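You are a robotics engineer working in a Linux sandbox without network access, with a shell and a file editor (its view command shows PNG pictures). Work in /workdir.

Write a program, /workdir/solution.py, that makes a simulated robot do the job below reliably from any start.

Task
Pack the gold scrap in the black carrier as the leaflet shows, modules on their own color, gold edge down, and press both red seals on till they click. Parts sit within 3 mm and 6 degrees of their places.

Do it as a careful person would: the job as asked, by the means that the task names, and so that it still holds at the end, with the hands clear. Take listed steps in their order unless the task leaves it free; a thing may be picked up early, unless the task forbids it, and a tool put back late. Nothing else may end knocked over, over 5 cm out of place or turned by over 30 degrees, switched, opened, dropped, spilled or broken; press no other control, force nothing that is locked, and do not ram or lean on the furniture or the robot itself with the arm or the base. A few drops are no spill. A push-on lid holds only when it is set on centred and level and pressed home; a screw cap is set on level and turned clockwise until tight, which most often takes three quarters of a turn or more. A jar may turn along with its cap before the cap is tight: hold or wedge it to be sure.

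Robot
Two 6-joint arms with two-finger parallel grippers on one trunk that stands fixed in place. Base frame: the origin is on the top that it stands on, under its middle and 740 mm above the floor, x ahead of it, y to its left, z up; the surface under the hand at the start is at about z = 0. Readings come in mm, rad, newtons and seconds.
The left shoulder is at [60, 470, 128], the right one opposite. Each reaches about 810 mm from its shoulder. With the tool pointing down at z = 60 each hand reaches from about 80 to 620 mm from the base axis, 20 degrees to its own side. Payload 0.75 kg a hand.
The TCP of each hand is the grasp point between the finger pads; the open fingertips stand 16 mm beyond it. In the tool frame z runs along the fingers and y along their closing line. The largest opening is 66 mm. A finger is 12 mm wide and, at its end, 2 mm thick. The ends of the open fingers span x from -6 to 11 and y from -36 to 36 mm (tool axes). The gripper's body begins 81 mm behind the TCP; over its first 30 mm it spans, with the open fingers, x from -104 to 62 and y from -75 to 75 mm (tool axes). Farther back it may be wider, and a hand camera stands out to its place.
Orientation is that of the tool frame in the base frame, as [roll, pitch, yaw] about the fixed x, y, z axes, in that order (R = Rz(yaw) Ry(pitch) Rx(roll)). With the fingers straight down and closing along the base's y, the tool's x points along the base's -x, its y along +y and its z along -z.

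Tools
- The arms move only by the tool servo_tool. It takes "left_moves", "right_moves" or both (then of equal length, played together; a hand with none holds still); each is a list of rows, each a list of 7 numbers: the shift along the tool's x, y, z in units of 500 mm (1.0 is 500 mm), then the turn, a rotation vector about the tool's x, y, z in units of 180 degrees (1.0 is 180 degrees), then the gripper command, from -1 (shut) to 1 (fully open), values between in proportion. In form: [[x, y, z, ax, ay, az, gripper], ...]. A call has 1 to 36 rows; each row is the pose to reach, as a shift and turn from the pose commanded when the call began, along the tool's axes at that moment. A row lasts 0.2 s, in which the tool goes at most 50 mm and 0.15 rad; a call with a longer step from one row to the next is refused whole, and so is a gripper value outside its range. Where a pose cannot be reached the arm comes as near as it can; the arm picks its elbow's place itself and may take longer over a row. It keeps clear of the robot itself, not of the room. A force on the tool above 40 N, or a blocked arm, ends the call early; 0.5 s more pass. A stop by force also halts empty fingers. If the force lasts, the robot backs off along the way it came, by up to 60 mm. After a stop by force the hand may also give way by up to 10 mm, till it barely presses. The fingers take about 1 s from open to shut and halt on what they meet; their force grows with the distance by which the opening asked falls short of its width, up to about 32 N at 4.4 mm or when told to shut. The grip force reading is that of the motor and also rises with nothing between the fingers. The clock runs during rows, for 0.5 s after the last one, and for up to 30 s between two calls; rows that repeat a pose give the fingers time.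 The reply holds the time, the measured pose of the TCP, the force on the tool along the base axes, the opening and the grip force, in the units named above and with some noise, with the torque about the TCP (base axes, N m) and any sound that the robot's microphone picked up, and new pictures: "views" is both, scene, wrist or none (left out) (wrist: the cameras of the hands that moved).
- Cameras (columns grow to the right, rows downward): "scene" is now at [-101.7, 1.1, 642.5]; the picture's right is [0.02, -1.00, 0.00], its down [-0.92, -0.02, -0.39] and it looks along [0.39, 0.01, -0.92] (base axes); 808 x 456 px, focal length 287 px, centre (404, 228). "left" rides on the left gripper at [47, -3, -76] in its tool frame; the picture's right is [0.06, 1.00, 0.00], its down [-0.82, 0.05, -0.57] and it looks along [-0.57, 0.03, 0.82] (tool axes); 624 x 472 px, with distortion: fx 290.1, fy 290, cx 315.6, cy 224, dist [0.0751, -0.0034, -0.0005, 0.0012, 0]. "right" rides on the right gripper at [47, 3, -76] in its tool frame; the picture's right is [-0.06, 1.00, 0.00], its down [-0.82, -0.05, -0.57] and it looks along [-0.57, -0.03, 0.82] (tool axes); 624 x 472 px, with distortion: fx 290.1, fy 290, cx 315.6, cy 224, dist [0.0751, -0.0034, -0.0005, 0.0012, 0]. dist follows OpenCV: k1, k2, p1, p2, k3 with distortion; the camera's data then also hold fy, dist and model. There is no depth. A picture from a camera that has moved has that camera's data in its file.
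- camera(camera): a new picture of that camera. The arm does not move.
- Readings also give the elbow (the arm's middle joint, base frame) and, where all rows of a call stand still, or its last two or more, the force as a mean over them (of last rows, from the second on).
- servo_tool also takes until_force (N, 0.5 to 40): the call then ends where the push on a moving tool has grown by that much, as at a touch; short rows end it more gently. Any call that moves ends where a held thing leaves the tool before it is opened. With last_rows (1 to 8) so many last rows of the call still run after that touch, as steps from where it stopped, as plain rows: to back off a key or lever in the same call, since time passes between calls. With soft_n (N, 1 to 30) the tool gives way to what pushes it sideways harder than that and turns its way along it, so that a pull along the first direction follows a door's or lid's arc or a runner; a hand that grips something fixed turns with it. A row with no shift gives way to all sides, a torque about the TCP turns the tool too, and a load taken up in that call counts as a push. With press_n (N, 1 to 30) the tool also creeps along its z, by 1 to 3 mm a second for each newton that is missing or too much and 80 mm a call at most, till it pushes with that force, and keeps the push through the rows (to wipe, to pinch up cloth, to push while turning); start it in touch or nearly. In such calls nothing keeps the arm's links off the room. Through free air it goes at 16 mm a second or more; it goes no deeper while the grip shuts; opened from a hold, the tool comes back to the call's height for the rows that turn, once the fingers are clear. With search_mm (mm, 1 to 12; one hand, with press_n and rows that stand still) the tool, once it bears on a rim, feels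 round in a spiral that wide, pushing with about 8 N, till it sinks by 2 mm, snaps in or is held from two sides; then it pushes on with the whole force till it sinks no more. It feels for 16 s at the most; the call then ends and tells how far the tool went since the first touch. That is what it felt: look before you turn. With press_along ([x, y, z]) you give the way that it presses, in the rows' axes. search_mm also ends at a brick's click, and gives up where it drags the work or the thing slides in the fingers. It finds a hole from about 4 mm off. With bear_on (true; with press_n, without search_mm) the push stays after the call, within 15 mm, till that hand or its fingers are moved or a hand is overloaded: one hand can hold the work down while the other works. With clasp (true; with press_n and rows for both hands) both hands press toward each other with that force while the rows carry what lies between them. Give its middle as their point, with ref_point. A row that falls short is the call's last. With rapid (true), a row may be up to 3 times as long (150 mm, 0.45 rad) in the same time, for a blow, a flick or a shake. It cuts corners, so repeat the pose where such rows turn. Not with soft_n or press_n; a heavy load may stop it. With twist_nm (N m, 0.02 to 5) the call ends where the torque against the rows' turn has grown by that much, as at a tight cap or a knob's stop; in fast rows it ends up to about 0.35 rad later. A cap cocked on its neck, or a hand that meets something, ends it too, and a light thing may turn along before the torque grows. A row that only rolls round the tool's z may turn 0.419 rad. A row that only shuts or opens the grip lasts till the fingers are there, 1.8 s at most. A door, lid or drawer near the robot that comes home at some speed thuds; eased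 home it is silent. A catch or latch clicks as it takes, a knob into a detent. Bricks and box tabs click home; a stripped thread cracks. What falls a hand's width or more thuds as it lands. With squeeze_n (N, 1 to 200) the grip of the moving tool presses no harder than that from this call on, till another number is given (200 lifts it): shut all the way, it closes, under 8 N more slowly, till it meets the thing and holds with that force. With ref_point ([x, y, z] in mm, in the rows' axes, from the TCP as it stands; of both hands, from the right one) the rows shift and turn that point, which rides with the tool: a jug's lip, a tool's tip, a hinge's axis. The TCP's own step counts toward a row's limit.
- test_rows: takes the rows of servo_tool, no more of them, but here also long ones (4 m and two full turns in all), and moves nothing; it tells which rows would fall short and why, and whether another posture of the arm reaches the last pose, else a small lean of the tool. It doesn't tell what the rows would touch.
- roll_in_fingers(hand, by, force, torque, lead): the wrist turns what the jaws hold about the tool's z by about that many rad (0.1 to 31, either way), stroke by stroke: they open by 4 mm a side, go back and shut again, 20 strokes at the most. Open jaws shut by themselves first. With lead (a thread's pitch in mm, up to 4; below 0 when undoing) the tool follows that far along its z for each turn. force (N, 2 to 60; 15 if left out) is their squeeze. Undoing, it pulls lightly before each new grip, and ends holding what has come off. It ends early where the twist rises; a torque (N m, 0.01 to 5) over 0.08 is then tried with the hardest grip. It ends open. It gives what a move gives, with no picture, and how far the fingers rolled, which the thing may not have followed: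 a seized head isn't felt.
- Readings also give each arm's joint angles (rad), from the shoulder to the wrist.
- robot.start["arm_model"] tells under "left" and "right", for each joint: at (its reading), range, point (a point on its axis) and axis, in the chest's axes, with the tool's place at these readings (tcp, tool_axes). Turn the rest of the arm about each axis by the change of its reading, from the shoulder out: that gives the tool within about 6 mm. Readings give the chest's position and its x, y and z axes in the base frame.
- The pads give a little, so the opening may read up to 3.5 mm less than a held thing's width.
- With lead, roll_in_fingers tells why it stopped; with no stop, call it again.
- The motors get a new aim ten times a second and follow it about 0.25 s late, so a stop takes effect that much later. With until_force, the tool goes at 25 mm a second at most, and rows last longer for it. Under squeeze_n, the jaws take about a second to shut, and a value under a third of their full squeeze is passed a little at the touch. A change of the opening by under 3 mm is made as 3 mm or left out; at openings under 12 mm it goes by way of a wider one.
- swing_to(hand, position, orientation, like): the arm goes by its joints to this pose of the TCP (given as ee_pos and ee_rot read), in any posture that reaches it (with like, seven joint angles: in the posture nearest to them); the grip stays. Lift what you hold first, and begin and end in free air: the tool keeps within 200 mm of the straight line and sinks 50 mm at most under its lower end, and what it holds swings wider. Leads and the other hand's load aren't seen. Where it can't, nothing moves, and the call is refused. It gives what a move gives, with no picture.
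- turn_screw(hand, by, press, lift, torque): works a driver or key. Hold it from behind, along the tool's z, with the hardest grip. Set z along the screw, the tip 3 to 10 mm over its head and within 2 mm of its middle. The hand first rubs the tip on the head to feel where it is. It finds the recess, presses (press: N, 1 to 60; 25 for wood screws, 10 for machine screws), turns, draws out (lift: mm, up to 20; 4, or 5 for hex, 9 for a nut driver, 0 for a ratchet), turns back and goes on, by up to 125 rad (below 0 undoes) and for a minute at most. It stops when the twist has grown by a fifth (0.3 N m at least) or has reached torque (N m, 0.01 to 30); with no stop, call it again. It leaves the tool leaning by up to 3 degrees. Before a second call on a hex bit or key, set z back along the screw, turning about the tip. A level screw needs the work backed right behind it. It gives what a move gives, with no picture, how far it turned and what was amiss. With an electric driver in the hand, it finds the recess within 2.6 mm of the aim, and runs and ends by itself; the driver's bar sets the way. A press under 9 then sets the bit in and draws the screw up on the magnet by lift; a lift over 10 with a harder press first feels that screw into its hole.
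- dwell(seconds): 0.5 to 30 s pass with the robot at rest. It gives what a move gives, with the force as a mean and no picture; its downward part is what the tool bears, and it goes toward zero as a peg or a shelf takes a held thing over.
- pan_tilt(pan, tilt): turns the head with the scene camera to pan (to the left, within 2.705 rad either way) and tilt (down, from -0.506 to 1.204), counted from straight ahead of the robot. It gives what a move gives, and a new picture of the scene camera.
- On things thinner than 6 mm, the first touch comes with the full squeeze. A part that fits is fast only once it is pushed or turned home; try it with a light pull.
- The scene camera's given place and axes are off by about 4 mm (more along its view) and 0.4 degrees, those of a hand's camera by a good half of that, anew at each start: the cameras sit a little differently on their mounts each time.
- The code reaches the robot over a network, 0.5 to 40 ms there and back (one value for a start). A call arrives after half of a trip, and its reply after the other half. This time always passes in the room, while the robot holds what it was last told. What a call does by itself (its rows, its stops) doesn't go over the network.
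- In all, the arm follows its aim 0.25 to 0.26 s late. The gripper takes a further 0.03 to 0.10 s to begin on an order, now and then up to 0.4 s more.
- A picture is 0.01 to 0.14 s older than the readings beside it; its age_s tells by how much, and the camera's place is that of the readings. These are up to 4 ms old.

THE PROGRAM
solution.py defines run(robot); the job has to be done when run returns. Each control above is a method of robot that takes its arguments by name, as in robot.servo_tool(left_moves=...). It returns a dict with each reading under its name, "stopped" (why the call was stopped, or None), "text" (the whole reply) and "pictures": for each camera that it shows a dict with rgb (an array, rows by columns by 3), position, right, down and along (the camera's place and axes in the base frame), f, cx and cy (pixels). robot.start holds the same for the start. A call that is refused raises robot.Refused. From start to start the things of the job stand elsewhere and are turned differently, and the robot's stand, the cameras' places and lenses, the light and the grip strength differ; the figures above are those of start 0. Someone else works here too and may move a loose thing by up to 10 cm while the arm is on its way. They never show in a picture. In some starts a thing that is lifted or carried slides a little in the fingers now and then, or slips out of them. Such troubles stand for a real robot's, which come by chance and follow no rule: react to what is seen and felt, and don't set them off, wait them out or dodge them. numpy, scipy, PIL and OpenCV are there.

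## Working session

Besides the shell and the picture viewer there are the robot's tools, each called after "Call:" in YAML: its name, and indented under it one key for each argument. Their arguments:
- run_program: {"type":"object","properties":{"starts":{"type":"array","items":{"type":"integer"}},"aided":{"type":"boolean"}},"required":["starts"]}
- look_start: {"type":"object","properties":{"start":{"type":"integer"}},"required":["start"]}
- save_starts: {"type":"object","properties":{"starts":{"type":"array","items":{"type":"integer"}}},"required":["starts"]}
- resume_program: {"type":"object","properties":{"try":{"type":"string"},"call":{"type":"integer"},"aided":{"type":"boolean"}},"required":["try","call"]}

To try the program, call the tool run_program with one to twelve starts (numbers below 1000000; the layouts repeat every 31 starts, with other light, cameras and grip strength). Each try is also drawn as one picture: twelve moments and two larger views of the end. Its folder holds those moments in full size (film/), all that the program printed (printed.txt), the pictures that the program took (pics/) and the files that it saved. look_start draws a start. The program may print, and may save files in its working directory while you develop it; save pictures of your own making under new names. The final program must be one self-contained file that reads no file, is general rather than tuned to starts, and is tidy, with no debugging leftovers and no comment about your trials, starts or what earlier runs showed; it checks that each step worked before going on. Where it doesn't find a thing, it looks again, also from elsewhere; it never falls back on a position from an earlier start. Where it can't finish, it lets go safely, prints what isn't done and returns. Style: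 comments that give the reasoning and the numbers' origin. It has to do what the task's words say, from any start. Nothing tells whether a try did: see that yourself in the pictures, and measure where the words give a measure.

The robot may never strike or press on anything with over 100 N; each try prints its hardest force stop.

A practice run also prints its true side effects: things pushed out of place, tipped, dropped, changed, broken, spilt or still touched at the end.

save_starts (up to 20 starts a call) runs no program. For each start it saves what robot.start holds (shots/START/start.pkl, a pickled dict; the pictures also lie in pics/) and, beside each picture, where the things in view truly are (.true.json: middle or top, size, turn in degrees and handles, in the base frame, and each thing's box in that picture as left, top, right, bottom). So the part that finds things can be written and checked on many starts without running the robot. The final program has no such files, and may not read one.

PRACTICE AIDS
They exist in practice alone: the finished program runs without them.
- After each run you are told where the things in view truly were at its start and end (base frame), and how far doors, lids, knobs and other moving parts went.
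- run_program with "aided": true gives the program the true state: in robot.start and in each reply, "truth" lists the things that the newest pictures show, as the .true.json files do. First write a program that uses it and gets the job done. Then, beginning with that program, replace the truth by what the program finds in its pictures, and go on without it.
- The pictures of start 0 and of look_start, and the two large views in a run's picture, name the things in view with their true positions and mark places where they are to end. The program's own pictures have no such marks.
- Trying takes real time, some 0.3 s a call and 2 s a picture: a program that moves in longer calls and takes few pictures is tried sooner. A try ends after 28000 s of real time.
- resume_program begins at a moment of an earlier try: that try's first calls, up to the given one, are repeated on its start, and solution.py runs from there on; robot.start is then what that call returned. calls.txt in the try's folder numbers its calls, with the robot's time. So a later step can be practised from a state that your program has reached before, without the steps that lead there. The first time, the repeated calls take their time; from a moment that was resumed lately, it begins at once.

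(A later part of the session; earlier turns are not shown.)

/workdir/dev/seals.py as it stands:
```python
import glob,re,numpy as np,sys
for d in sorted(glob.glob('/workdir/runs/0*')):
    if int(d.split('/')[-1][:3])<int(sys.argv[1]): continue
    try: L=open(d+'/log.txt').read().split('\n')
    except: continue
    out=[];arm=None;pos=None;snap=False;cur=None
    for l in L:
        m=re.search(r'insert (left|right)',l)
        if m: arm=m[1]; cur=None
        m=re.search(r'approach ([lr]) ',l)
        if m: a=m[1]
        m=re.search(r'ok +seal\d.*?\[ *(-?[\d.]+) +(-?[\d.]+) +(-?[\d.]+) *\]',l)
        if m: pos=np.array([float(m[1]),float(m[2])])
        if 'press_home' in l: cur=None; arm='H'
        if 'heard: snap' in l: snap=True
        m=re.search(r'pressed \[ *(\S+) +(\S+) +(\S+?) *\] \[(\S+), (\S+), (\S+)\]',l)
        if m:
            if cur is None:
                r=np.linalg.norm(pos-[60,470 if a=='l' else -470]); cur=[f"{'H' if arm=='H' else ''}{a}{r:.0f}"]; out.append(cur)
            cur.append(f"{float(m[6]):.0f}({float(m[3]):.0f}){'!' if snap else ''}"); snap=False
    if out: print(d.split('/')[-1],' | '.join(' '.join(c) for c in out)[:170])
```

Call:
run_program:
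  starts: [77,100,101,102,103,104,105,106,107,109,110,111]
  aided: true

```text
start 77: the program ran to its end; ended at 916 s after 574 calls; force stops 0; side effects: none; picture: runs/028_start77/film.png
truly, at the start (base frame, mm): shipping carrier middle [265.0, -73.0, 26.0], turned 81.0 degrees; memory module middle [285.0, -331.0, 23.0], turned -90.0 degrees; memory module middle [285.0, -409.0, 23.0], turned -90.0 degrees; memory module middle [285.0, -357.0, 23.0], turned -90.0 degrees; memory module middle [285.0, -435.0, 23.0], turned -90.0 degrees; memory module middle [285.0, -305.0, 23.0], turned -90.0 degrees; memory module middle [285.0, -383.0, 23.0], turned -90.0 degrees; large ceramic chip middle [430.0, -270.0, 20.0], turned -90.0 degrees; large ceramic chip middle [430.0, -415.0, 20.0], turned -90.0 degrees; small ceramic chip middle [430.0, -345.0, 20.0], turned -90.0 degrees; small ceramic chip middle [430.0, -480.0, 20.0], turned -90.0 degrees; keeper bar middle [411.0, -36.0, 8.0], turned 79.0 degrees; carrier lid middle [196.0, 276.0, 37.0], turned -175.0 degrees; press seal middle [474.0, -131.0, 9.0], turned 68.0 degrees; press seal middle [477.0, -35.0, 9.0], turned -117.0 degrees
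truly, at the end (base frame, mm): shipping carrier middle [265.0, -73.0, 26.0], turned 81.0 degrees; memory module middle [251.0, -172.0, 23.0], turned 81.0 degrees; memory module middle [256.0, -132.0, 23.0], turned -99.0 degrees; memory module middle [253.0, -152.0, 23.0], turned 82.0 degrees; memory module middle [265.0, -73.0, 23.0], turned -98.0 degrees; memory module middle [260.0, -112.0, 23.0], turned 81.0 degrees; memory module middle [262.0, -93.0, 23.0], turned 81.0 degrees; large ceramic chip middle [310.0, -31.0, 18.0], turned -8.0 degrees; large ceramic chip middle [236.0, -19.0, 18.0], turned -8.0 degrees; small ceramic chip middle [317.0, 19.0, 18.0], turned 81.0 degrees; small ceramic chip middle [242.0, 31.0, 18.0], turned 82.0 degrees; keeper bar middle [258.0, -122.0, 46.0], turned 81.0 degrees; carrier lid middle [265.0, -74.0, 45.0], turned -98.0 degrees; press seal middle [243.0, -223.0, 22.0], turned 152.0 degrees; press seal middle [288.0, 77.0, 22.0], turned -170.0 degrees
Packed and sealed.

start 100: the program ran to its end; ended at 898 s after 542 calls; force stops 0; side effects: none; picture: runs/028_start100/film.png
truly, at the start (base frame, mm): shipping carrier middle [232.0, 19.0, 26.0], turned 98.0 degrees; memory module middle [285.0, -231.0, 23.0], turned -90.0 degrees; memory module middle [285.0, -309.0, 23.0], turned -90.0 degrees; memory module middle [285.0, -257.0, 23.0], turned -90.0 degrees; memory module middle [285.0, -335.0, 23.0], turned -90.0 degrees; memory module middle [285.0, -205.0, 23.0], turned -90.0 degrees; memory module middle [285.0, -283.0, 23.0], turned -90.0 degrees; large ceramic chip middle [430.0, -170.0, 20.0], turned -90.0 degrees; large ceramic chip middle [430.0, -314.0, 20.0], turned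 -87.0 degrees; small ceramic chip middle [432.0, -227.0, 17.0], turned -96.0 degrees; small ceramic chip middle [425.0, -385.0, 20.0], turned -95.0 degrees; keeper bar middle [417.0, 117.0, 8.0], turned 77.0 degrees; carrier lid middle [328.0, 314.0, 37.0], turned -174.0 degrees; press seal middle [372.0, -7.0, 9.0], turned 89.0 degrees; press seal middle [368.0, -91.0, 9.0], turned 87.0 degrees; packing leaflet middle [619.0, 20.0, 133.0], turned -90.0 degrees
truly, at the end (base frame, mm): shipping carrier middle [232.0, 18.0, 26.0], turned 98.0 degrees; memory module middle [246.0, -80.0, 23.0], turned 98.0 degrees; memory module middle [241.0, -41.0, 23.0], turned 98.0 degrees; memory module middle [243.0, -61.0, 23.0], turned -82.0 degrees; memory module middle [232.0, 18.0, 23.0], turned -82.0 degrees; memory module middle [237.0, -22.0, 23.0], turned 98.0 degrees; memory module middle [235.0, -1.0, 23.0], turned 98.0 degrees; large ceramic chip middle [263.0, 70.0, 18.0], turned -172.0 degrees; large ceramic chip middle [188.0, 61.0, 18.0], turned 8.0 degrees; small ceramic chip middle [255.0, 121.0, 18.0], turned -82.0 degrees; small ceramic chip middle [180.0, 111.0, 18.0], turned -82.0 degrees; keeper bar middle [239.0, -30.0, 46.0], turned -82.0 degrees; carrier lid middle [232.0, 19.0, 45.0], turned 98.0 degrees; press seal middle [211.0, 169.0, 22.0], turned 77.0 degrees; press seal middle [253.0, -132.0, 22.0], turned -1.0 degrees
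the seal does not go down into its place
Packed and sealed.

start 101: the program ran to its end; ended at 1034 s after 571 calls; force stops 0; side effects: none; picture: runs/028_start101/film.png
truly, at the start (base frame, mm): shipping carrier middle [197.0, 30.0, 26.0], turned -102.0 degrees; memory module middle [285.0, -231.0, 23.0], turned -90.0 degrees; memory module middle [285.0, -309.0, 23.0], turned -90.0 degrees; memory module middle [285.0, -257.0, 23.0], turned -90.0 degrees; memory module middle [285.0, -335.0, 23.0], turned -90.0 degrees; memory module middle [285.0, -205.0, 23.0], turned -90.0 degrees; memory module middle [285.0, -283.0, 23.0], turned -90.0 degrees; large ceramic chip middle [435.0, -172.0, 20.0], turned -94.0 degrees; large ceramic chip middle [425.0, -312.0, 20.0], turned -92.0 degrees; small ceramic chip middle [430.0, -245.0, 20.0], turned -90.0 degrees; small ceramic chip middle [436.0, -383.0, 20.0], turned -78.0 degrees; keeper bar middle [379.0, 119.0, 8.0], turned -76.0 degrees; carrier lid middle [330.0, 382.0, 37.0], turned -169.0 degrees; press seal middle [451.0, 3.0, 9.0], turned -109.0 degrees; press seal middle [632.0, -241.0, 9.0], turned -82.0 degrees; packing leaflet middle [619.0, 20.0, 133.0], turned -90.0 degrees
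truly, at the end (base frame, mm): shipping carrier middle [197.0, 30.0, 26.0], turned -102.0 degrees; memory module middle [216.0, 128.0, 23.0], turned -101.0 degrees; memory module middle [209.0, 89.0, 23.0], turned -102.0 degrees; memory module middle [213.0, 109.0, 23.0], turned 79.0 degrees; memory module middle [197.0, 30.0, 23.0], turned -102.0 degrees; memory module middle [205.0, 70.0, 23.0], turned 78.0 degrees; memory module middle [200.0, 49.0, 23.0], turned -102.0 degrees; large ceramic chip middle [150.0, -10.0, 18.0], turned -12.0 degrees; large ceramic chip middle [224.0, -25.0, 18.0], turned -12.0 degrees; small ceramic chip middle [140.0, -59.0, 18.0], turned -101.0 degrees; small ceramic chip middle [214.0, -75.0, 18.0], turned -102.0 degrees; keeper bar middle [207.0, 80.0, 46.0], turned 79.0 degrees; carrier lid middle [196.0, 30.0, 45.0], turned 78.0 degrees; press seal middle [228.0, 179.0, 22.0], turned -141.0 degrees; press seal middle [167.0, -119.0, 22.0], turned -25.0 degrees
Packed and sealed.

start 102: the program ran to its end; ended at 941 s after 567 calls; force stops 0; side effects: none; picture: runs/028_start102/film.png
truly, at the start (base frame, mm): shipping carrier middle [299.0, -55.0, 26.0], turned -93.0 degrees; memory module middle [285.0, -331.0, 23.0], turned -90.0 degrees; memory module middle [285.0, -409.0, 23.0], turned -90.0 degrees; memory module middle [285.0, -357.0, 23.0], turned -90.0 degrees; memory module middle [285.0, -435.0, 23.0], turned -90.0 degrees; memory module middle [285.0, -305.0, 23.0], turned -90.0 degrees; memory module middle [285.0, -383.0, 23.0], turned -90.0 degrees; large ceramic chip middle [427.0, -270.0, 20.0], turned -92.0 degrees; large ceramic chip middle [431.0, -417.0, 20.0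], turned -87.0 degrees; small ceramic chip middle [427.0, -350.0, 20.0], turned -90.0 degrees; small ceramic chip middle [430.0, -480.0, 20.0], turned -90.0 degrees; keeper bar middle [429.0, 34.0, 8.0], turned 90.0 degrees; carrier lid middle [259.0, 339.0, 37.0], turned 87.0 degrees; press seal middle [436.0, -189.0, 9.0], turned -29.0 degrees; press seal middle [527.0, -319.0, 9.0], turned -13.0 degrees; packing leaflet middle [588.0, -44.0, 133.0], turned -84.0 degrees
truly, at the end (base frame, mm): shipping carrier middle [299.0, -57.0, 26.0], turned -93.0 degrees; memory module middle [303.0, 43.0, 23.0], turned 88.0 degrees; memory module middle [301.0, 3.0, 23.0], turned -93.0 degrees; memory module middle [301.0, 22.0, 23.0], turned 88.0 degrees; memory module middle [299.0, -58.0, 23.0], turned 87.0 degrees; memory module middle [300.0, -17.0, 23.0], turned 87.0 degrees; memory module middle [299.0, -38.0, 23.0], turned 87.0 degrees; large ceramic chip middle [258.0, -104.0, 18.0], turned 177.0 degrees; large ceramic chip middle [334.0, -107.0, 18.0], turned 178.0 degrees; small ceramic chip middle [257.0, -155.0, 18.0], turned 87.0 degrees; small ceramic chip middle [332.0, -158.0, 18.0], turned 87.0 degrees; keeper bar middle [302.0, -8.0, 46.0], turned 87.0 degrees; carrier lid middle [299.0, -56.0, 45.0], turned -92.0 degrees; press seal middle [305.0, 95.0, 22.0], turned -122.0 degrees; press seal middle [292.0, -209.0, 22.0], turned 74.0 degrees
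Packed and sealed.

start 103: the program ran to its end; ended at 913 s after 524 calls; force stops 0; side effects: none; picture: runs/028_start103/film.png
truly, at the start (base frame, mm): shipping carrier middle [290.0, 16.0, 26.0], turned -92.0 degrees; memory module middle [285.0, -231.0, 23.0], turned -90.0 degrees; memory module middle [285.0, -309.0, 23.0], turned -90.0 degrees; memory module middle [285.0, -257.0, 23.0], turned -90.0 degrees; memory module middle [285.0, -335.0, 23.0], turned -90.0 degrees; memory module middle [285.0, -205.0, 23.0], turned -90.0 degrees; memory module middle [285.0, -283.0, 23.0], turned -90.0 degrees; large ceramic chip middle [429.0, -173.0, 20.0], turned -96.0 degrees; large ceramic chip middle [429.0, -320.0, 20.0], turned -83.0 degrees; small ceramic chip middle [430.0, -245.0, 20.0], turned -90.0 degrees; small ceramic chip middle [430.0, -380.0, 20.0], turned -90.0 degrees; keeper bar middle [456.0, 108.0, 8.0], turned -88.0 degrees; carrier lid middle [348.0, 428.0, 37.0], turned 23.0 degrees; press seal middle [479.0, -18.0, 9.0], turned -62.0 degrees; press seal middle [584.0, -292.0, 9.0], turned -10.0 degrees; packing leaflet middle [610.0, -23.0, 133.0], turned -91.0 degrees
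truly, at the end (base frame, mm): shipping carrier middle [289.0, 18.0, 26.0], turned -92.0 degrees; memory module middle [293.0, 118.0, 23.0], turned 88.0 degrees; memory module middle [291.0, 78.0, 23.0], turned 88.0 degrees; memory module middle [292.0, 98.0, 23.0], turned 88.0 degrees; memory module middle [289.0, 18.0, 23.0], turned 88.0 degrees; memory module middle [291.0, 58.0, 23.0], turned -92.0 degrees; memory module middle [290.0, 38.0, 23.0], turned -92.0 degrees; large ceramic chip middle [250.0, -28.0, 18.0], turned -2.0 degrees; large ceramic chip middle [325.0, -31.0, 18.0], turned 178.0 degrees; small ceramic chip middle [248.0, -79.0, 18.0], turned 88.0 degrees; small ceramic chip middle [324.0, -82.0, 18.0], turned 88.0 degrees; keeper bar middle [291.0, 68.0, 46.0], turned 88.0 degrees; carrier lid middle [289.0, 19.0, 45.0], turned 88.0 degrees; press seal middle [295.0, 170.0, 22.0], turned -131.0 degrees; press seal middle [284.0, -134.0, 22.0], turned 20.0 degrees
the seal does not go down into its place
Packed and sealed.

start 104: the program ran to its end; ended at 975 s after 571 calls; force stops 0; side effects: none; picture: runs/028_start104/film.png
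truly, at the start (base frame, mm): shipping carrier middle [278.0, -66.0, 26.0], turned -96.0 degrees; memory module middle [285.0, -331.0, 23.0], turned -90.0 degrees; memory module middle [285.0, -409.0, 23.0], turned -90.0 degrees; memory module middle [285.0, -357.0, 23.0], turned -90.0 degrees; memory module middle [285.0, -435.0, 23.0], turned -90.0 degrees; memory module middle [285.0, -305.0, 23.0], turned -90.0 degrees; memory module middle [285.0, -383.0, 23.0], turned -90.0 degrees; large ceramic chip middle [430.0, -270.0, 20.0], turned -90.0 degrees; large ceramic chip middle [430.0, -415.0, 20.0], turned -90.0 degrees; small ceramic chip middle [430.0, -345.0, 20.0], turned -90.0 degrees; small ceramic chip middle [423.0, -475.0, 20.0], turned -100.0 degrees; keeper bar middle [412.0, -42.0, 8.0], turned 98.0 degrees; carrier lid middle [305.0, 256.0, 37.0], turned 17.0 degrees; press seal middle [498.0, -212.0, 9.0], turned 29.0 degrees; press seal middle [345.0, -274.0, 9.0], turned -71.0 degrees; hank of wire middle [671.0, -469.0, 6.0], turned -43.0 degrees
truly, at the end (base frame, mm): shipping carrier middle [278.0, -66.0, 26.0], turned -96.0 degrees; memory module middle [288.0, 33.0, 23.0], turned 84.0 degrees; memory module middle [284.0, -7.0, 23.0], turned -96.0 degrees; memory module middle [285.0, 13.0, 23.0], turned 84.0 degrees; memory module middle [278.0, -66.0, 23.0], turned 84.0 degrees; memory module middle [283.0, -26.0, 23.0], turned 84.0 degrees; memory module middle [280.0, -46.0, 23.0], turned 84.0 degrees; large ceramic chip middle [235.0, -111.0, 18.0], turned -6.0 degrees; large ceramic chip middle [311.0, -118.0, 18.0], turned -6.0 degrees; small ceramic chip middle [230.0, -161.0, 18.0], turned 174.0 degrees; small ceramic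 chip middle [307.0, -168.0, 18.0], turned 84.0 degrees; keeper bar middle [283.0, -16.0, 46.0], turned 84.0 degrees; carrier lid middle [277.0, -66.0, 45.0], turned 84.0 degrees; press seal middle [293.0, 85.0, 22.0], turned -67.0 degrees; press seal middle [263.0, -217.0, 22.0], turned -79.0 degrees
Packed and sealed.

start 105: the program ran to its end; ended at 1155 s after 689 calls; force stops 0; side effects: none; picture: runs/028_start105/film.png
truly, at the start (base frame, mm): shipping carrier middle [236.0, -30.0, 26.0], turned 76.0 degrees; memory module middle [285.0, -281.0, 23.0], turned -90.0 degrees; memory module middle [285.0, -359.0, 23.0], turned -90.0 degrees; memory module middle [285.0, -307.0, 23.0], turned -90.0 degrees; memory module middle [285.0, -385.0, 23.0], turned -90.0 degrees; memory module middle [285.0, -255.0, 23.0], turned -90.0 degrees; memory module middle [285.0, -333.0, 23.0], turned -90.0 degrees; large ceramic chip middle [426.0, -223.0, 20.0], turned -92.0 degrees; large ceramic chip middle [427.0, -356.0, 20.0], turned -87.0 degrees; small ceramic chip middle [430.0, -295.0, 20.0], turned -90.0 degrees; small ceramic chip middle [432.0, -418.0, 20.0], turned -91.0 degrees; keeper bar middle [454.0, 143.0, 8.0], turned 109.0 degrees; carrier lid middle [311.0, 350.0, 37.0], turned -96.0 degrees; press seal middle [476.0, -15.0, 9.0], turned 79.0 degrees; press seal middle [591.0, -315.0, 9.0], turned 127.0 degrees; packing leaflet middle [612.0, -35.0, 133.0], turned -91.0 degrees
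truly, at the end (base frame, mm): shipping carrier middle [238.0, -29.0, 26.0], turned 76.0 degrees; memory module middle [215.0, -126.0, 23.0], turned 76.0 degrees; memory module middle [225.0, -87.0, 23.0], turned -103.0 degrees; memory module middle [219.0, -106.0, 23.0], turned -103.0 degrees; memory module middle [238.0, -29.0, 23.0], turned 76.0 degrees; memory module middle [228.0, -68.0, 23.0], turned -104.0 degrees; memory module middle [233.0, -48.0, 23.0], turned -103.0 degrees; large ceramic chip middle [286.0, 8.0, 18.0], turned -13.0 degrees; large ceramic chip middle [213.0, 26.0, 18.0], turned -13.0 degrees; small ceramic chip middle [298.0, 58.0, 18.0], turned 76.0 degrees; small ceramic chip middle [225.0, 76.0, 18.0], turned -13.0 degrees; keeper bar middle [227.0, -77.0, 46.0], turned 76.0 degrees; carrier lid middle [237.0, -29.0, 45.0], turned 76.0 degrees; press seal middle [203.0, -177.0, 22.0], turned 123.0 degrees; press seal middle [274.0, 119.0, 22.0], turned -27.0 degrees
the blue module does not go down into its place
the seal does not go down into its place
the seal has not clicked
Packed and sealed.

start 106: the program ran to its end; ended at 1023 s after 605 calls; force stops 0; side effects: none; picture: runs/028_start106/film.png
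truly, at the start (base frame, mm): shipping carrier middle [211.0, -60.0, 26.0], turned -89.0 degrees; memory module middle [285.0, -331.0, 23.0], turned -90.0 degrees; memory module middle [285.0, -409.0, 23.0], turned -90.0 degrees; memory module middle [285.0, -357.0, 23.0], turned -90.0 degrees; memory module middle [285.0, -435.0, 23.0], turned -90.0 degrees; memory module middle [285.0, -305.0, 23.0], turned -90.0 degrees; memory module middle [285.0, -383.0, 23.0], turned -90.0 degrees; large ceramic chip middle [430.0, -270.0, 20.0], turned -90.0 degrees; large ceramic chip middle [431.0, -413.0, 20.0], turned -95.0 degrees; small ceramic chip middle [426.0, -347.0, 20.0], turned -94.0 degrees; small ceramic chip middle [430.0, -482.0, 20.0], turned -89.0 degrees; keeper bar middle [394.0, -127.0, 8.0], turned 52.0 degrees; carrier lid middle [312.0, 280.0, 37.0], turned 1.0 degrees; press seal middle [331.0, 3.0, 9.0], turned -110.0 degrees; press seal middle [579.0, -326.0, 9.0], turned -114.0 degrees
truly, at the end (base frame, mm): shipping carrier middle [208.0, -57.0, 26.0], turned -88.0 degrees; memory module middle [206.0, 43.0, 23.0], turned -88.0 degrees; memory module middle [207.0, 3.0, 23.0], turned 92.0 degrees; memory module middle [206.0, 23.0, 23.0], turned 91.0 degrees; memory module middle [209.0, -57.0, 23.0], turned 92.0 degrees; memory module middle [207.0, -17.0, 23.0], turned -89.0 degrees; memory module middle [208.0, -37.0, 23.0], turned 91.0 degrees; large ceramic chip middle [172.0, -107.0, 18.0], turned 2.0 degrees; large ceramic chip middle [247.0, -104.0, 18.0], turned -178.0 degrees; small ceramic chip middle [174.0, -157.0, 18.0], turned -179.0 degrees; small ceramic chip middle [249.0, -155.0, 18.0], turned 91.0 degrees; keeper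 bar middle [207.0, -6.0, 46.0], turned 92.0 degrees; carrier lid middle [208.0, -58.0, 45.0], turned -88.0 degrees; press seal middle [204.0, 95.0, 22.0], turned -65.0 degrees; press seal middle [213.0, -209.0, 22.0], turned -72.0 degrees
the blue module does not go down into its place
Packed and sealed.

start 107: the program ran to its end; ended at 1060 s after 621 calls; force stops 1, the hardest at 41 N; side effects: none; picture: runs/028_start107/film.png
truly, at the start (base frame, mm): shipping carrier middle [274.0, 46.0, 26.0], turned -88.0 degrees; memory module middle [285.0, -181.0, 23.0], turned -90.0 degrees; memory module middle [285.0, -259.0, 23.0], turned -90.0 degrees; memory module middle [285.0, -207.0, 23.0], turned -90.0 degrees; memory module middle [285.0, -285.0, 23.0], turned -90.0 degrees; memory module middle [285.0, -155.0, 23.0], turned -90.0 degrees; memory module middle [285.0, -233.0, 23.0], turned -90.0 degrees; large ceramic chip middle [423.0, -119.0, 20.0], turned -90.0 degrees; large ceramic chip middle [430.0, -265.0, 20.0], turned -90.0 degrees; small ceramic chip middle [431.0, -205.0, 20.0], turned -95.0 degrees; small ceramic chip middle [430.0, -330.0, 20.0], turned -90.0 degrees; keeper bar middle [422.0, 136.0, 8.0], turned -108.0 degrees; carrier lid middle [296.0, 419.0, 37.0], turned -98.0 degrees; press seal middle [481.0, -59.0, 9.0], turned 84.0 degrees; press seal middle [462.0, -8.0, 9.0], turned 154.0 degrees; packing leaflet middle [627.0, 57.0, 133.0], turned -90.0 degrees
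truly, at the end (base frame, mm): shipping carrier middle [277.0, 44.0, 26.0], turned -89.0 degrees; memory module middle [275.0, 144.0, 23.0], turned -88.0 degrees; memory module middle [275.0, 103.0, 23.0], turned 91.0 degrees; memory module middle [275.0, 124.0, 23.0], turned -89.0 degrees; memory module middle [277.0, 44.0, 23.0], turned 91.0 degrees; memory module middle [276.0, 84.0, 23.0], turned -89.0 degrees; memory module middle [276.0, 63.0, 23.0], turned -89.0 degrees; large ceramic chip middle [240.0, -5.0, 18.0], turned -179.0 degrees; large ceramic chip middle [316.0, -4.0, 18.0], turned -178.0 degrees; small ceramic chip middle [241.0, -57.0, 18.0], turned 2.0 degrees; small ceramic chip middle [318.0, -55.0, 18.0], turned -179.0 degrees; keeper bar middle [277.0, 93.0, 46.0], turned -89.0 degrees; carrier lid middle [277.0, 44.0, 45.0], turned 91.0 degrees; press seal middle [281.0, -108.0, 22.0], turned 156.0 degrees; press seal middle [274.0, 196.0, 22.0], turned 117.0 degrees
the seal has not clicked
the seal has not clicked
the seal has not clicked
the seal has not clicked
Packed and sealed.

start 109: the program ran to its end; ended at 872 s after 549 calls; force stops 0; side effects: none; picture: runs/028_start109/film.png
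truly, at the start (base frame, mm): shipping carrier middle [246.0, -76.0, 26.0], turned -112.0 degrees; memory module middle [285.0, -331.0, 23.0], turned -90.0 degrees; memory module middle [285.0, -409.0, 23.0], turned -90.0 degrees; memory module middle [285.0, -357.0, 23.0], turned -90.0 degrees; memory module middle [291.0, -436.0, 23.0], turned -90.0 degrees; memory module middle [285.0, -305.0, 23.0], turned -90.0 degrees; memory module middle [285.0, -383.0, 23.0], turned -90.0 degrees; large ceramic chip middle [432.0, -266.0, 20.0], turned -86.0 degrees; large ceramic chip middle [430.0, -415.0, 20.0], turned -90.0 degrees; small ceramic chip middle [421.0, -347.0, 20.0], turned -92.0 degrees; small ceramic chip middle [430.0, -480.0, 20.0], turned -90.0 degrees; keeper bar middle [440.0, 11.0, 8.0], turned -87.0 degrees; carrier lid middle [285.0, 278.0, 37.0], turned 154.0 degrees; press seal middle [458.0, -153.0, 9.0], turned 129.0 degrees; press seal middle [504.0, -353.0, 9.0], turned -148.0 degrees
truly, at the end (base frame, mm): shipping carrier middle [246.0, -76.0, 26.0], turned -112.0 degrees; memory module middle [282.0, 18.0, 23.0], turned -112.0 degrees; memory module middle [268.0, -19.0, 23.0], turned -112.0 degrees; memory module middle [276.0, -2.0, 23.0], turned -111.0 degrees; memory module middle [246.0, -75.0, 23.0], turned -111.0 degrees; memory module middle [261.0, -39.0, 23.0], turned 68.0 degrees; memory module middle [253.0, -57.0, 23.0], turned -111.0 degrees; large ceramic chip middle [193.0, -107.0, 18.0], turned -21.0 degrees; large ceramic chip middle [263.0, -135.0, 18.0], turned -22.0 degrees; small ceramic chip middle [175.0, -153.0, 18.0], turned -21.0 degrees; small ceramic chip middle [245.0, -182.0, 18.0], turned 69.0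 degrees; keeper bar middle [265.0, -29.0, 46.0], turned -111.0 degrees; carrier lid middle [245.0, -75.0, 45.0], turned -112.0 degrees; press seal middle [302.0, 66.0, 22.0], turned 18.0 degrees; press seal middle [190.0, -217.0, 22.0], turned -85.0 degrees
Packed and sealed.

start 110: the program ran to its end; ended at 942 s after 566 calls; force stops 0; side effects: none; picture: runs/028_start110/film.png
truly, at the start (base frame, mm): shipping carrier middle [313.0, -57.0, 26.0], turned -93.0 degrees; memory module middle [285.0, -331.0, 23.0], turned -90.0 degrees; memory module middle [285.0, -409.0, 23.0], turned -90.0 degrees; memory module middle [285.0, -357.0, 23.0], turned -90.0 degrees; memory module middle [285.0, -435.0, 23.0], turned -90.0 degrees; memory module middle [285.0, -305.0, 23.0], turned -90.0 degrees; memory module middle [285.0, -383.0, 23.0], turned -90.0 degrees; large ceramic chip middle [423.0, -280.0, 20.0], turned -90.0 degrees; large ceramic chip middle [433.0, -406.0, 20.0], turned -84.0 degrees; small ceramic chip middle [430.0, -345.0, 20.0], turned -90.0 degrees; small ceramic chip middle [438.0, -483.0, 20.0], turned -94.0 degrees; keeper bar middle [450.0, -14.0, 8.0], turned -76.0 degrees; carrier lid middle [293.0, 283.0, 37.0], turned -18.0 degrees; press seal middle [492.0, -271.0, 9.0], turned -141.0 degrees; press seal middle [472.0, -141.0, 9.0], turned 78.0 degrees; packing leaflet middle [619.0, -52.0, 133.0], turned -90.0 degrees
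truly, at the end (base frame, mm): shipping carrier middle [313.0, -59.0, 26.0], turned -93.0 degrees; memory module middle [317.0, 41.0, 23.0], turned 87.0 degrees; memory module middle [315.0, 1.0, 23.0], turned -93.0 degrees; memory module middle [316.0, 21.0, 23.0], turned 87.0 degrees; memory module middle [313.0, -59.0, 23.0], turned 87.0 degrees; memory module middle [314.0, -19.0, 23.0], turned -93.0 degrees; memory module middle [313.0, -39.0, 23.0], turned -93.0 degrees; large ceramic chip middle [272.0, -104.0, 18.0], turned 177.0 degrees; large ceramic chip middle [347.0, -109.0, 18.0], turned 177.0 degrees; small ceramic chip middle [269.0, -156.0, 18.0], turned -93.0 degrees; small ceramic chip middle [345.0, -159.0, 18.0], turned 87.0 degrees; keeper bar middle [315.0, -9.0, 46.0], turned -93.0 degrees; carrier lid middle [312.0, -58.0, 45.0], turned 87.0 degrees; press seal middle [305.0, -210.0, 22.0], turned -56.0 degrees; press seal middle [320.0, 93.0, 22.0], turned -18.0 degrees
the blue module does not go down into its place
Packed and sealed.

start 111: the program ran to its end; ended at 932 s after 563 calls; force stops 0; side effects: none; picture: runs/028_start111/film.png
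truly, at the start (base frame, mm): shipping carrier middle [278.0, -67.0, 26.0], turned -91.0 degrees; memory module middle [285.0, -331.0, 23.0], turned -90.0 degrees; memory module middle [285.0, -409.0, 23.0], turned -90.0 degrees; memory module middle [285.0, -357.0, 23.0], turned -90.0 degrees; memory module middle [285.0, -435.0, 23.0], turned -90.0 degrees; memory module middle [285.0, -305.0, 23.0], turned -90.0 degrees; memory module middle [285.0, -383.0, 23.0], turned -90.0 degrees; large ceramic chip middle [430.0, -270.0, 20.0], turned -90.0 degrees; large ceramic chip middle [430.0, -415.0, 20.0], turned -90.0 degrees; small ceramic chip middle [415.0, -347.0, 19.0], turned -90.0 degrees; small ceramic chip middle [431.0, -474.0, 20.0], turned -91.0 degrees; keeper bar middle [449.0, 1.0, 8.0], turned -76.0 degrees; carrier lid middle [285.0, 243.0, 37.0], turned -4.0 degrees; press seal middle [398.0, -144.0, 9.0], turned -24.0 degrees; press seal middle [515.0, -393.0, 9.0], turned 152.0 degrees
truly, at the end (base frame, mm): shipping carrier middle [278.0, -67.0, 26.0], turned -91.0 degrees; memory module middle [279.0, 33.0, 23.0], turned 89.0 degrees; memory module middle [278.0, -7.0, 23.0], turned -91.0 degrees; memory module middle [278.0, 13.0, 23.0], turned 89.0 degrees; memory module middle [278.0, -67.0, 23.0], turned 90.0 degrees; memory module middle [278.0, -27.0, 23.0], turned -91.0 degrees; memory module middle [278.0, -47.0, 23.0], turned 89.0 degrees; large ceramic chip middle [239.0, -115.0, 18.0], turned -1.0 degrees; large ceramic chip middle [315.0, -115.0, 18.0], turned 179.0 degrees; small ceramic chip middle [240.0, -166.0, 18.0], turned -1.0 degrees; small ceramic chip middle [315.0, -165.0, 18.0], turned 89.0 degrees; keeper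 bar middle [279.0, -16.0, 46.0], turned -90.0 degrees; carrier lid middle [277.0, -67.0, 45.0], turned -91.0 degrees; press seal middle [280.0, 85.0, 22.0], turned -114.0 degrees; press seal middle [277.0, -219.0, 22.0], turned -115.0 degrees
the left arm was stopped: stopped in row 6 (left hand): the held thing left the tool; the commanded pose is now the measured one
the lid has slipped out
Packed and sealed.
```

```bash
cd /workdir; python3 dev/seals.py 28; for d in runs/028*; do tail -1 $d/log.txt | grep -o "real [0-9]* cpu [0-9]* rss [0-9]*"; done | tr '\n' ';'; echo; awk '/PACK seal/{f=1} f' runs/028_start107/log.txt | grep -E "pressed|TROUBLE|!!|PACK|press_home|release|insert|take|ok   seal" | cut -c1-185 | sed -n '1,200p' | awk '/press_home/{c++} c>0 || /pressed|take|insert/' | head -60
```

```text
028_start100 r388 14(-1) 21(-2)! | l334 14(-5)!
028_start101 l335 16(-1) 20(-3)! | r369 13(-2)!
028_start102 l448 13(-4)! | r351 18(-4)!
028_start103 l383 12(-4) 22(-4)! | r405 14(-1) 21(-7)!
028_start104 l452 13(-3)! | r326 16(-3)!
028_start105 r330 9(-3) 22(-1) 32(-0) | Hr327 13(-8) 25(-0) 33(0) 32(0) | Hr327 18(-7)! | l411 15(-1)!
028_start106 l403 16(-4)! | r303 15(-1)!
028_start107 l343 16(-3) 28(-2)! | Hl342 11(-8) 25(-0) 29(0) 33(-0) | Hl342 13(-7) 23(-0) 26(0) 35(-0) | Hl343 15(-7) 20(-0) 25(-0) 4(1) | Hl343 16(-6) 22(-0) 29(-0) 33(-0) | Hl344 14
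028_start109 l471 12(-2) 20(-4)! | r285 11(-6)!
028_start110 l461 12(-3)! | r357 18(-4)!
028_start111 l440 14(-3)! | r332 16(-2)!
028_start77 r313 12(-4)! | l449 12(-0) 20(-1)!
real 939 cpu 114 rss 240;real 1073 cpu 145 rss 243;real 1071 cpu 141 rss 246;real 1053 cpu 157 rss 245;real 1084 cpu 177 rss 252;real 1226 cpu 176 rss 248;real 1107 cpu 162 rss 256;real 1121 cpu 137 rss 241;real 1003 cpu 149 rss 250;real 1021 cpu 141 rss 239;real 1010 cpu 137 rss 241;real 1042 cpu 143 rss 248;
 820.8 #492 take left seal0 G([0. 0. 9.] z [ 0.13 -0.32 -0.94] x [ 0.36 -0.87  0.34]) [-0. -0.  1.]
 841.1 #502 insert left [-152.     0.    13.2] yaw 90.0 tilt 0.0
 855.6 #511   pressed [-1.14 -1.41 -3.4 ] [-4.1, 7.0, 15.5] 17.0
 858.5 #512   pressed [ 0.65 -0.67 -2.12] [-8.8, 12.4, 28.2] 16.8
 863.8 #517 press_home seal0
 866.9 #519    ok   seal0 28/40e2.0s1.1 27/40e1.9s0.8 [268.5 198.7  13.9] yaw 1.6 tilt 0.2  ERR [-2.5  0.7 -0.8] true yaw 140.0 tilt 0
 879.5 #524   pressed [ 1.44 -2.63 -7.99] [-1.7, 2.3, 11.2] 0.0
 882.4 #525   pressed [ 0.17 -0.12 -0.2 ] [-2.9, 6.7, 24.8] 0.0
 885.3 #526   pressed [ 0.2  -0.11  0.  ] [-5.8, 7.9, 28.7] 0.0
 888.2 #527   pressed [ 0.29  0.08 -0.2 ] [-6.3, 11.1, 32.8] 0.0
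 891.4 #530 TROUBLE the seal has not clicked
 891.4 #530 PACK seal0 [-152.     0.    13.2] yaw 0.0 tilt 0.0
 897.9 #534    ok   seal0 35/44e2.5s0.6 [268.9 198.9  14.8] yaw 1.6 tilt 0.4  ERR [-3.2  0.9  0.1] true yaw 138.0 tilt 0
 897.9 #534 press_home seal0
 900.5 #536    ok   seal0 32/43e2.2s0.6 32/43e2.2s0.5 [269.  198.7  13.7] yaw 1.6 tilt 0.5  ERR [-3.   0.7 -1. ] true yaw 138.0 tilt 0
 910.5 #540   pressed [ 1.46 -2.92 -7.04] [-0.5, 2.4, 13.4] 0.0
 913.4 #541   pressed [ 0.37 -0.72 -0.31] [-2.6, 5.8, 23.2] 0.0
 916.3 #542   pressed [ 0.37 -1.23  0.18] [-2.8, 6.4, 25.5] 0.0
 919.2 #543   pressed [ 0.19 -0.22 -0.11] [-6.9, 11.0, 34.8] 0.0
 922.4 #546 TROUBLE the seal has not clicked
 922.4 #546 PACK seal0 [-152.     0.    13.2] yaw 0.0 tilt 0.0
 924.1 #548    ok   seal0 34/44e2.4s0.6 [269.  198.6  14.7] yaw 1.5 tilt 0.3  ERR [-3.1  1.6 -0. ] true yaw 130.0 tilt 0
 924.1 #548 press_home seal0
 926.7 #550    ok   seal0 26/38e1.7s0.6 26/38e1.7s0.6 [269.4 198.4  13.7] yaw 1.5 tilt 0.3  ERR [-2.7  1.4 -1. ] true yaw 130.0 tilt 0
 939.3 #555   pressed [ 1.78 -2.93 -6.54] [-2.0, 3.7, 14.6] 0.0
 942.2 #556   pressed [ 0.28 -0.42 -0.31] [-1.7, 3.9, 20.5] 0.0
 945.1 #557   pressed [ 0.76 -1.55 -0.43] [-2.3, 5.4, 25.4] 0.0
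 946.5 #558    !! servo_tool stopped in row 5 (left hand): the force on the tool passed its limit at 41 N (the readings are from after the stop); the commanded pose is now the measured 
 946.5 #558   pressed [ 1.06 -0.53  0.78] [-0.6, 0.0, 3.7] 0.2
 949.7 #561 TROUBLE the seal has not clicked
 949.7 #561 PACK seal0 [-152.     0.    13.2] yaw 0.0 tilt 0.0
 951.5 #563    ok   seal0 34/44e2.4s0.6 [269.2 198.5  14.6] yaw 1.5 tilt 0.0  ERR [-3.8  1.5 -0.1] true yaw 126.0 tilt 0
 951.5 #563 press_home seal0
 954.1 #565    ok   seal0 31/43e2.2s0.6 31/43e2.2s0.5 [269.5 198.2  13.7] yaw 1.5 tilt 0.5  ERR [-3.4  1.2 -1. ] true yaw 126.0 tilt 0
 964.0 #569   pressed [ 1.77 -2.64 -6.23] [-1.2, 4.8, 15.8] 0.0
 966.9 #570   pressed [ 0.2  -0.01 -0.1 ] [-2.8, 6.2, 21.5] 0.0
 969.9 #571   pressed [ 0.19 -0.12 -0.1 ] [-5.2, 9.9, 29.1] 0.0
 972.8 #572   pressed [ 0.49 -0.32 -0.1 ] [-6.1, 11.1, 33.0] 0.0
 975.9 #575 TROUBLE the seal has not clicked
 975.9 #575 PACK seal0 [-152.     0.    13.2] yaw 0.0 tilt 0.0
 977.7 #577    ok   seal0 34/44e2.4s0.6 [269.7 198.1  14.9] yaw 1.5 tilt 0.6  ERR [-3.4  2.1  0.2] true yaw 118.0 tilt 0
 977.7 #577 press_home seal0
 980.3 #579    ok   seal0 33/43e2.3s0.4 33/43e2.3s0.4 [269.7 197.9  13.6] yaw 1.5 tilt 0.4  ERR [-3.2  1.9 -1.1] true yaw 118.0 tilt 0
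 990.1 #583    !! servo_tool None ['heard: snap']
 990.1 #583   pressed [ 1.11 -1.72 -7.72] [-0.3, 3.5, 13.6] 0.0
 993.3 #586 PACK seal1 [152.    0.   13.2] yaw 0.0 tilt 0.0
 993.3 #586 take right seal1 G([0. 0. 8.] z [ 0.16  0.07 -0.98] x [0.91 0.38 0.17]) [ 0. -0.  1.]
1003.2 #590    ok   seal1 26/33e2.4s2.1 28/35e2.1s0.6 [476.6 -58.8  -0.1] yaw -1.6 tilt 0.0  ERR [-4.4  0.2 -0.8] true yaw 84.0 tilt 0
1013.5 #597    ok   seal1 19/21e2.9s1.5 18/21e2.8s0.8 [477.1 -62.8  50.1] yaw -1.8 tilt 1.0 nudge [-0.33 -0.1   1.89 -0.02  1.57 -0.  ] ERR [-4.  -0.8 -2.6] true yaw 84.0 tilt 1
1013.5 #597 insert right [152.    0.   13.2] yaw 157.5 tilt 0.0
1026.0 #601    ok   seal1 16/21e2.6s1.1 18/21e2.6s1.7 [ 281.6 -108.2   70.9] yaw 69.0 tilt 0.2 nudge [ 0.   -0.12  1.42 -0.04  1.49 -0.  ] ERR [-2.4  1.8 -0.8] true yaw 155.0 tilt 2
1028.8 #603    ok   seal1 15/21e2.5s0.2 17/21e2.7s1.6 [ 278.3 -107.8   36.5] yaw 68.9 tilt 0.1 nudge [ 0.02 -0.11  1.35 -0.03  1.6  -0.  ] ERR [-2.7  1.2 -0.2] true yaw 155.0 tilt 2
1031.9 #605    ok   seal1 15/21e2.5s0.3 18/24e2.5s0.5 [ 279.3 -107.2   28.9] yaw 68.9 tilt 0.2 nudge [ 0.09 -0.13  1.33 -0.    1.65 -0.  ] ERR [-2.7  1.8 -0.8] true yaw 155.0 tilt 2
1040.4 #609    ok   seal1 15/21e2.5s0.3 15/21e2.5s0.3 [ 278.4 -107.8   28.4] yaw 69.3 tilt 0.5 nudge [ 0.16 -0.12  1.31  0.02  1.86  0.  ] ERR [-2.6  1.2 -0.3] true yaw 155.0 tilt 2
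1042.2 #611    ok   seal1 15/21e2.5s0.5 17/21e2.6s1.1 [ 278.7 -107.1   16.3] yaw 69.1 tilt 0.3 nudge [ 0.03 -0.12  1.23  0.02  1.32  0.  ] ERR [-2.3  0.9 -0.4] true yaw 155.0 tilt 2
1045.4 #612    !! servo_tool None ['heard: snap']
1045.4 #612   pressed [-1.52  1.43 -4.52] [-3.1, -3.7, 13.6] 16.6
1045.4 #612 release right
1050.3 #617    ok   seal1 23/33e1.8s0.6 [ 278.  -107.6   14.3] yaw 69.1 tilt 1.2  ERR [-3.   0.6  0.6] true yaw 156.0 tilt 0
```

```bash
cd /workdir; grep -E " #(50[2-9]|51[0-7]) " runs/028_start107/log.txt | grep -v -E "look|carrier0" | cut -c1-200; echo; awk '/PACK seal/{f=1} f' runs/028_start105/log.txt | grep -E "pressed|TROUBLE|!!|PACK|press_home|release|insert|take|ok   seal|misfit" | cut -c1-185 | sed -n '3,50p'; grep -c "heard: pop" runs/02*/log.txt | grep -v ":0"
```

```text
 841.1 #502    ok   seal0 15/15e2.8s0.7 15/15e2.8s0.3 [459.9  -8.2  51.8] yaw 0.8 tilt 0.9 nudge [ 0.75  0.01 -0.8   0.   -0.32  0.  ] ERR [-4.  -0.3  1.1] true yaw 153.0 tilt 0
 841.1 #502 insert left [-152.     0.    13.2] yaw 90.0 tilt 0.0
 844.6 #504    ok   seal0 15/15e2.8s0.8 15/15e2.8s0.2 [268.6 198.3  75.3] yaw 1.9 tilt 0.3 nudge [ 0.89  0.02 -1.11  0.01 -0.5   0.  ] ERR [-2.4  1.3  1.6] true yaw 154.0 tilt 1
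 847.5 #505   approach l miss [ 1.27 -0.08  3.21 -6.61 -6.14  2.62] lead [ -3. -11.  -0.  -1.  -6.   4.] q2 2.35
 847.5 #506    ok   seal0 15/15e2.8s0.4 15/15e2.8s0.2 [270.8 199.5  39.3] yaw 1.8 tilt 0.4 nudge [ 0.96  0.02 -1.27  0.01 -0.47  0.  ] ERR [-2.3  1.5  1.6] true yaw 154.0 tilt 1
 850.5 #507   approach l miss [-0.8  -0.1  -1.52  0.42  0.84 -3.43] lead [-5. -2.  1. -2. -7.  4.] q2 2.36
 850.5 #508    ok   seal0 13/15e2.0s0.3 13/15e2.0s0.5 [268.8 199.5  27.5] yaw 1.4 tilt 0.5 nudge [ 0.91  0.03 -1.23  0.01 -0.74  0.  ] ERR [-3.1  1.4  1.8] true yaw 153.0 tilt 0
 852.4 #510    ok   seal0 15/15e2.8s1.0 15/15e2.8s0.2 [269.1 198.6  16.9] yaw 1.6 tilt 1.2 nudge [ 1.    0.03 -1.26  0.01 -1.57  0.  ] ERR [-2.8  0.4  1.2] true yaw 153.0 tilt 7
 852.4 #510   misfit [ 0.9 -1.   3.6] z [3.6 3.6 3.6 3.6] F [-0.9, -0.6, 1.5] w 17.0 aim-q [-0.9  0.8 -0.6]
 855.6 #511   pressed [-1.14 -1.41 -3.4 ] [-4.1, 7.0, 15.5] 17.0
 858.5 #512    !! servo_tool None ['heard: snap']
 858.5 #512   pressed [ 0.65 -0.67 -2.12] [-8.8, 12.4, 28.2] 16.8
 858.5 #512 release left
 860.3 #513    !! servo_tool None ['heard: pop']
 860.3 #513   grip l 32 -> 31.7 F 0.1
 863.1 #515   grip l 66 -> 65.8 F 0.1
 863.8 #517 verify seal0 [-152.     0.    13.2] yaw 90.0 tilt 0.0 [<<run_path>.View object at 0x7f66d2ad2990>]
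 863.8 #517    ok   seal0 24/24e2.8s1.8 [268.8 198.9  17.5] yaw 1.5 tilt 0.9  ERR [-2.2  0.8  2.8] true yaw 140.0 tilt 0
 863.8 #517   misfit [-0.3 -0.1  4.1] z [4.1 4.1 4.1 4.1] 
 863.8 #517 press_home seal0

 881.8 #548    ok   seal0 38/40e2.8s2.1 38/40e2.8s0.8 [478.1 -11.9  -0. ] yaw -0.1 tilt 0.0  ERR [ 2.1  3.1 -0.7] true yaw 79.0 tilt 0
 892.3 #555    ok   seal0 25/25e3.4s1.5 24/24e3.4s0.5 [478.1 -11.2  50.5] yaw 0.5 tilt 2.1 nudge [-1.07 -0.12 -1.45  0.02 -1.72  0.  ] ERR [3.2 3.  1.8] true yaw 80.0 tilt 0
 892.3 #555 insert right [-152.     0.    13.2] yaw -67.5 tilt 0.0
 898.2 #558    ok   seal0 24/25e2.8s1.5 23/24e2.8s0.4 [ 209.9 -178.    73.3] yaw 9.1 tilt 1.1 nudge [-0.68 -0.09 -1.74  0.02 -1.46  0.  ] ERR [3.8 0.9 0.6] true yaw 89.0 tilt 3
 901.0 #560    ok   seal0 22/25e2.1s0.4 21/24e2.2s0.4 [ 207.3 -175.4   37.9] yaw 9.5 tilt 0.6 nudge [-0.65 -0.07 -1.86  0.04 -1.55  0.  ] ERR [4.2 0.5 0.2] true yaw 89.0 tilt 2
 904.1 #562    ok   seal0 22/25e2.2s0.4 21/24e2.2s0.2 [ 207.5 -176.6   29. ] yaw 9.3 tilt 0.8 nudge [-0.59 -0.07 -1.96  0.05 -1.36  0.01] ERR [3.4 0.3 0.3] true yaw 89.0 tilt 2
 909.9 #565    ok   seal0 21/25e2.0s0.3 21/25e2.1s0.2 [ 206.4 -176.3   29.4] yaw 9.4 tilt 0.3 nudge [-0.56 -0.07 -1.97  0.02 -1.47  0.  ] ERR [3.3 0.7 0.7] true yaw 89.0 tilt 1
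 912.9 #567    ok   seal0 23/25e2.8s0.2 23/25e2.8s0.1 [ 206.7 -176.2   29.4] yaw 9.4 tilt 0.4 nudge [-0.53 -0.08 -2.03  0.01 -1.42 -0.  ] ERR [3.6 0.8 0.7] true yaw 89.0 tilt 2
 916.0 #569    ok   seal0 22/25e2.1s0.3 22/24e2.3s0.1 [ 206.9 -176.6   29.3] yaw 9.6 tilt 0.2 nudge [-0.56 -0.07 -2.07  0.01 -1.63 -0.  ] ERR [3.9 0.4 0.6] true yaw 89.0 tilt 1
 924.5 #573    ok   seal0 22/25e2.5s0.2 9/13e2.0s0.6 [ 207.2 -175.9   28.6] yaw 9.5 tilt 0.2 nudge [-0.52 -0.08 -2.11  0.03 -1.55 -0.  ] ERR [4.2 0.1 0.9] true yaw 89.0 tilt 2
 927.5 #575    ok   seal0 21/25e2.2s0.3 9/13e2.0s0.6 [ 207.6 -175.7   29.1] yaw 9.3 tilt 0.5 nudge [-0.48 -0.07 -2.17  0.04 -1.5  -0.  ] ERR [3.6 0.3 1.4] true yaw 89.0 tilt 2
 930.5 #577    ok   seal0 23/25e2.7s0.2 22/24e2.7s0.2 [ 207.1 -176.    28.5] yaw 9.5 tilt 0.4 nudge [-0.46 -0.07 -2.15  0.05 -1.57 -0.  ] ERR [4.1 1.  0.8] true yaw 89.0 tilt 2
 932.4 #579    ok   seal0 12/12e2.8s2.1 24/24e2.8s0.3 [ 207.  -173.2   22.6] yaw 9.4 tilt 0.6 nudge [-0.25 -0.07 -2.19  0.09 -3.33  0.01] ERR [ 4.1  1.9 -0.1] true yaw 94.0 tilt 12
 932.4 #579   misfit [1.1 4.5 9.7] z [9.7 9.7 9.7 9.7] F [-5.6, -3.5, 15.6] w 16.5 aim-q [-1.4 -3.9 -6.3]
 933.8 #580 TROUBLE the seal does not go down into its place
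 935.4 #581 PACK seal0 [-152.     0.    13.2] yaw 0.0 tilt 0.0
 935.4 #581 insert right [-152.     0.    13.2] yaw -45.0 tilt 0.0
 938.4 #583    ok   seal0 12/12e2.8s0.6 12/12e2.8s0.2 [ 207.  -174.    75.8] yaw 32.4 tilt 0.9 nudge [-0.19 -0.07 -2.35  0.09 -3.7   0.  ] ERR [3.9 2.9 0.1] true yaw 117.0 tilt 12
 941.2 #585    ok   seal0 11/12e2.3s0.1 19/20e2.3s0.1 [ 209.4 -173.4   41. ] yaw 31.7 tilt 1.0 nudge [-0.17 -0.07 -2.35  0.08 -3.7   0.  ] ERR [3.2 2.5 0.3] true yaw 116.0 tilt 12
 947.0 #588    ok   seal0 11/12e2.5s0.2 24/25e2.7s0.2 [ 205.9 -175.8   28.3] yaw 32.0 tilt 0.4 nudge [-0.17 -0.07 -2.29  0.07 -3.56  0.  ] ERR [3.9 2.1 0.6] true yaw 117.0 tilt 12
 950.2 #590    ok   seal0 11/12e2.3s0.3 18/19e2.5s0.2 [ 206.7 -175.7   28. ] yaw 32.1 tilt 0.4 nudge [-0.15 -0.07 -2.2   0.07 -3.42 -0.  ] ERR [3.7 2.3 0.3] true yaw 117.0 tilt 12
 953.2 #592    ok   seal0 11/12e2.5s0.1 23/24e2.5s0.0 [ 207.4 -175.9   28.7] yaw 32.0 tilt 0.4 nudge [-0.13 -0.07 -2.17  0.07 -3.3  -0.  ] ERR [3.4 2.  0. ] true yaw 117.0 tilt 12
 956.3 #594    ok   seal0 11/12e2.3s0.2 19/20e2.5s0.2 [ 206.6 -175.4   29. ] yaw 31.7 tilt 0.5 nudge [-0.1  -0.07 -2.12  0.06 -3.14 -0.  ] ERR [3.6 2.5 0.3] true yaw 116.0 tilt 13
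 959.3 #596    ok   seal0 10/12e2.3s0.3 23/24e2.5s0.4 [ 205.4 -176.    28.8] yaw 32.2 tilt 0.2 nudge [-0.06 -0.07 -2.24  0.06 -3.17 -0.  ] ERR [3.4 2.9 0.1] true yaw 117.0 tilt 13
 961.2 #598    ok   seal0 10/12e2.0s0.3 23/25e2.6s0.1 [ 205.2 -174.1   17.6] yaw 32.0 tilt 0.7 nudge [-0.03 -0.07 -2.29  0.06 -2.89 -0.  ] ERR [4.2 2.8 0.9] true yaw 117.0 tilt 13
 961.2 #598   misfit [-0.5  3.1  4.7] z [4.7 4.7 4.7 4.7] F [-3.1, 1.2, 4.0] w 16.3 aim-q [ 0.5 -3.  -1.6]
 964.4 #599   pressed [-0.84 -2.3  -2.89] [-3.3, -2.2, 9.1] 16.2
 967.3 #600   pressed [ 0.23  0.01 -1.19] [-5.6, -9.2, 21.8] 16.0
 970.2 #601   pressed [ 0.22  0.35 -0.12] [-6.2, -16.4, 32.3] 15.8
 970.2 #601 release right
 976.3 #607    ok   seal0 24/24e2.8s1.5 [ 205.8 -176.4   16.6] yaw 31.9 tilt 0.4  ERR [3.7 0.6 1.9] true yaw 121.0 tilt 0
 976.3 #607   misfit [-0.3 -0.   3.6] z [3.6 3.6 3.6 3.6] 
 976.3 #607 press_home seal0
 990.5 #613    ok   seal0 30/43e2.3s1.4 31/43e2.4s0.9 [ 206.  -177.5   13.4] yaw 32.0 tilt 0.2  ERR [ 4.  -0.5 -1.3] true yaw 121.0 tilt 0
1003.2 #618   pressed [ 0.61  0.15 -7.7 ] [-1.6, -3.7, 12.8] 0.0
1006.1 #619   pressed [ 0.2   0.59 -0.48] [-3.6, -7.4, 24.6] 0.0
1009.0 #620   pressed [0.08 0.2  0.02] [-5.8, -11.4, 32.6] 0.0
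1011.9 #621   pressed [0.1  0.18 0.02] [-4.4, -9.6, 31.7] 0.0
1015.2 #624 TROUBLE the seal has not clicked
1015.2 #624 PACK seal0 [-152.     0.    13.2] yaw 0.0 tilt 0.0
1015.2 #624   misfit [-0.  -0.4  0.4] z [0.4 0.4 0.4 0.4] 
1016.8 #626    ok   seal0 32/43e2.5s0.5 [ 205.8 -177.3   14.1] yaw 31.9 tilt 0.3  ERR [ 3.8 -0.3 -0.6] true yaw 123.0 tilt 0
1016.8 #626   misfit [-0.4 -0.1  1.2] z [1.2 1.2 1.2 1.2] 
1016.8 #626 press_home seal0
1019.0 #628    ok   seal0 31/43e2.4s1.2 32/43e2.5s1.1 [ 206.3 -177.5   13.7] yaw 32.0 tilt 0.3  ERR [ 4.3 -0.5 -1. ] true yaw 123.0 tilt 0
1029.0 #632    !! servo_tool None ['heard: snap']
1029.0 #632   pressed [ 0.13 -0.13 -6.62] [-3.0, -4.8, 18.2] 0.0
1032.1 #635 PACK seal1 [152.    0.   13.2] yaw 0.0 tilt 0.0
runs/028_start107/log.txt:1
```

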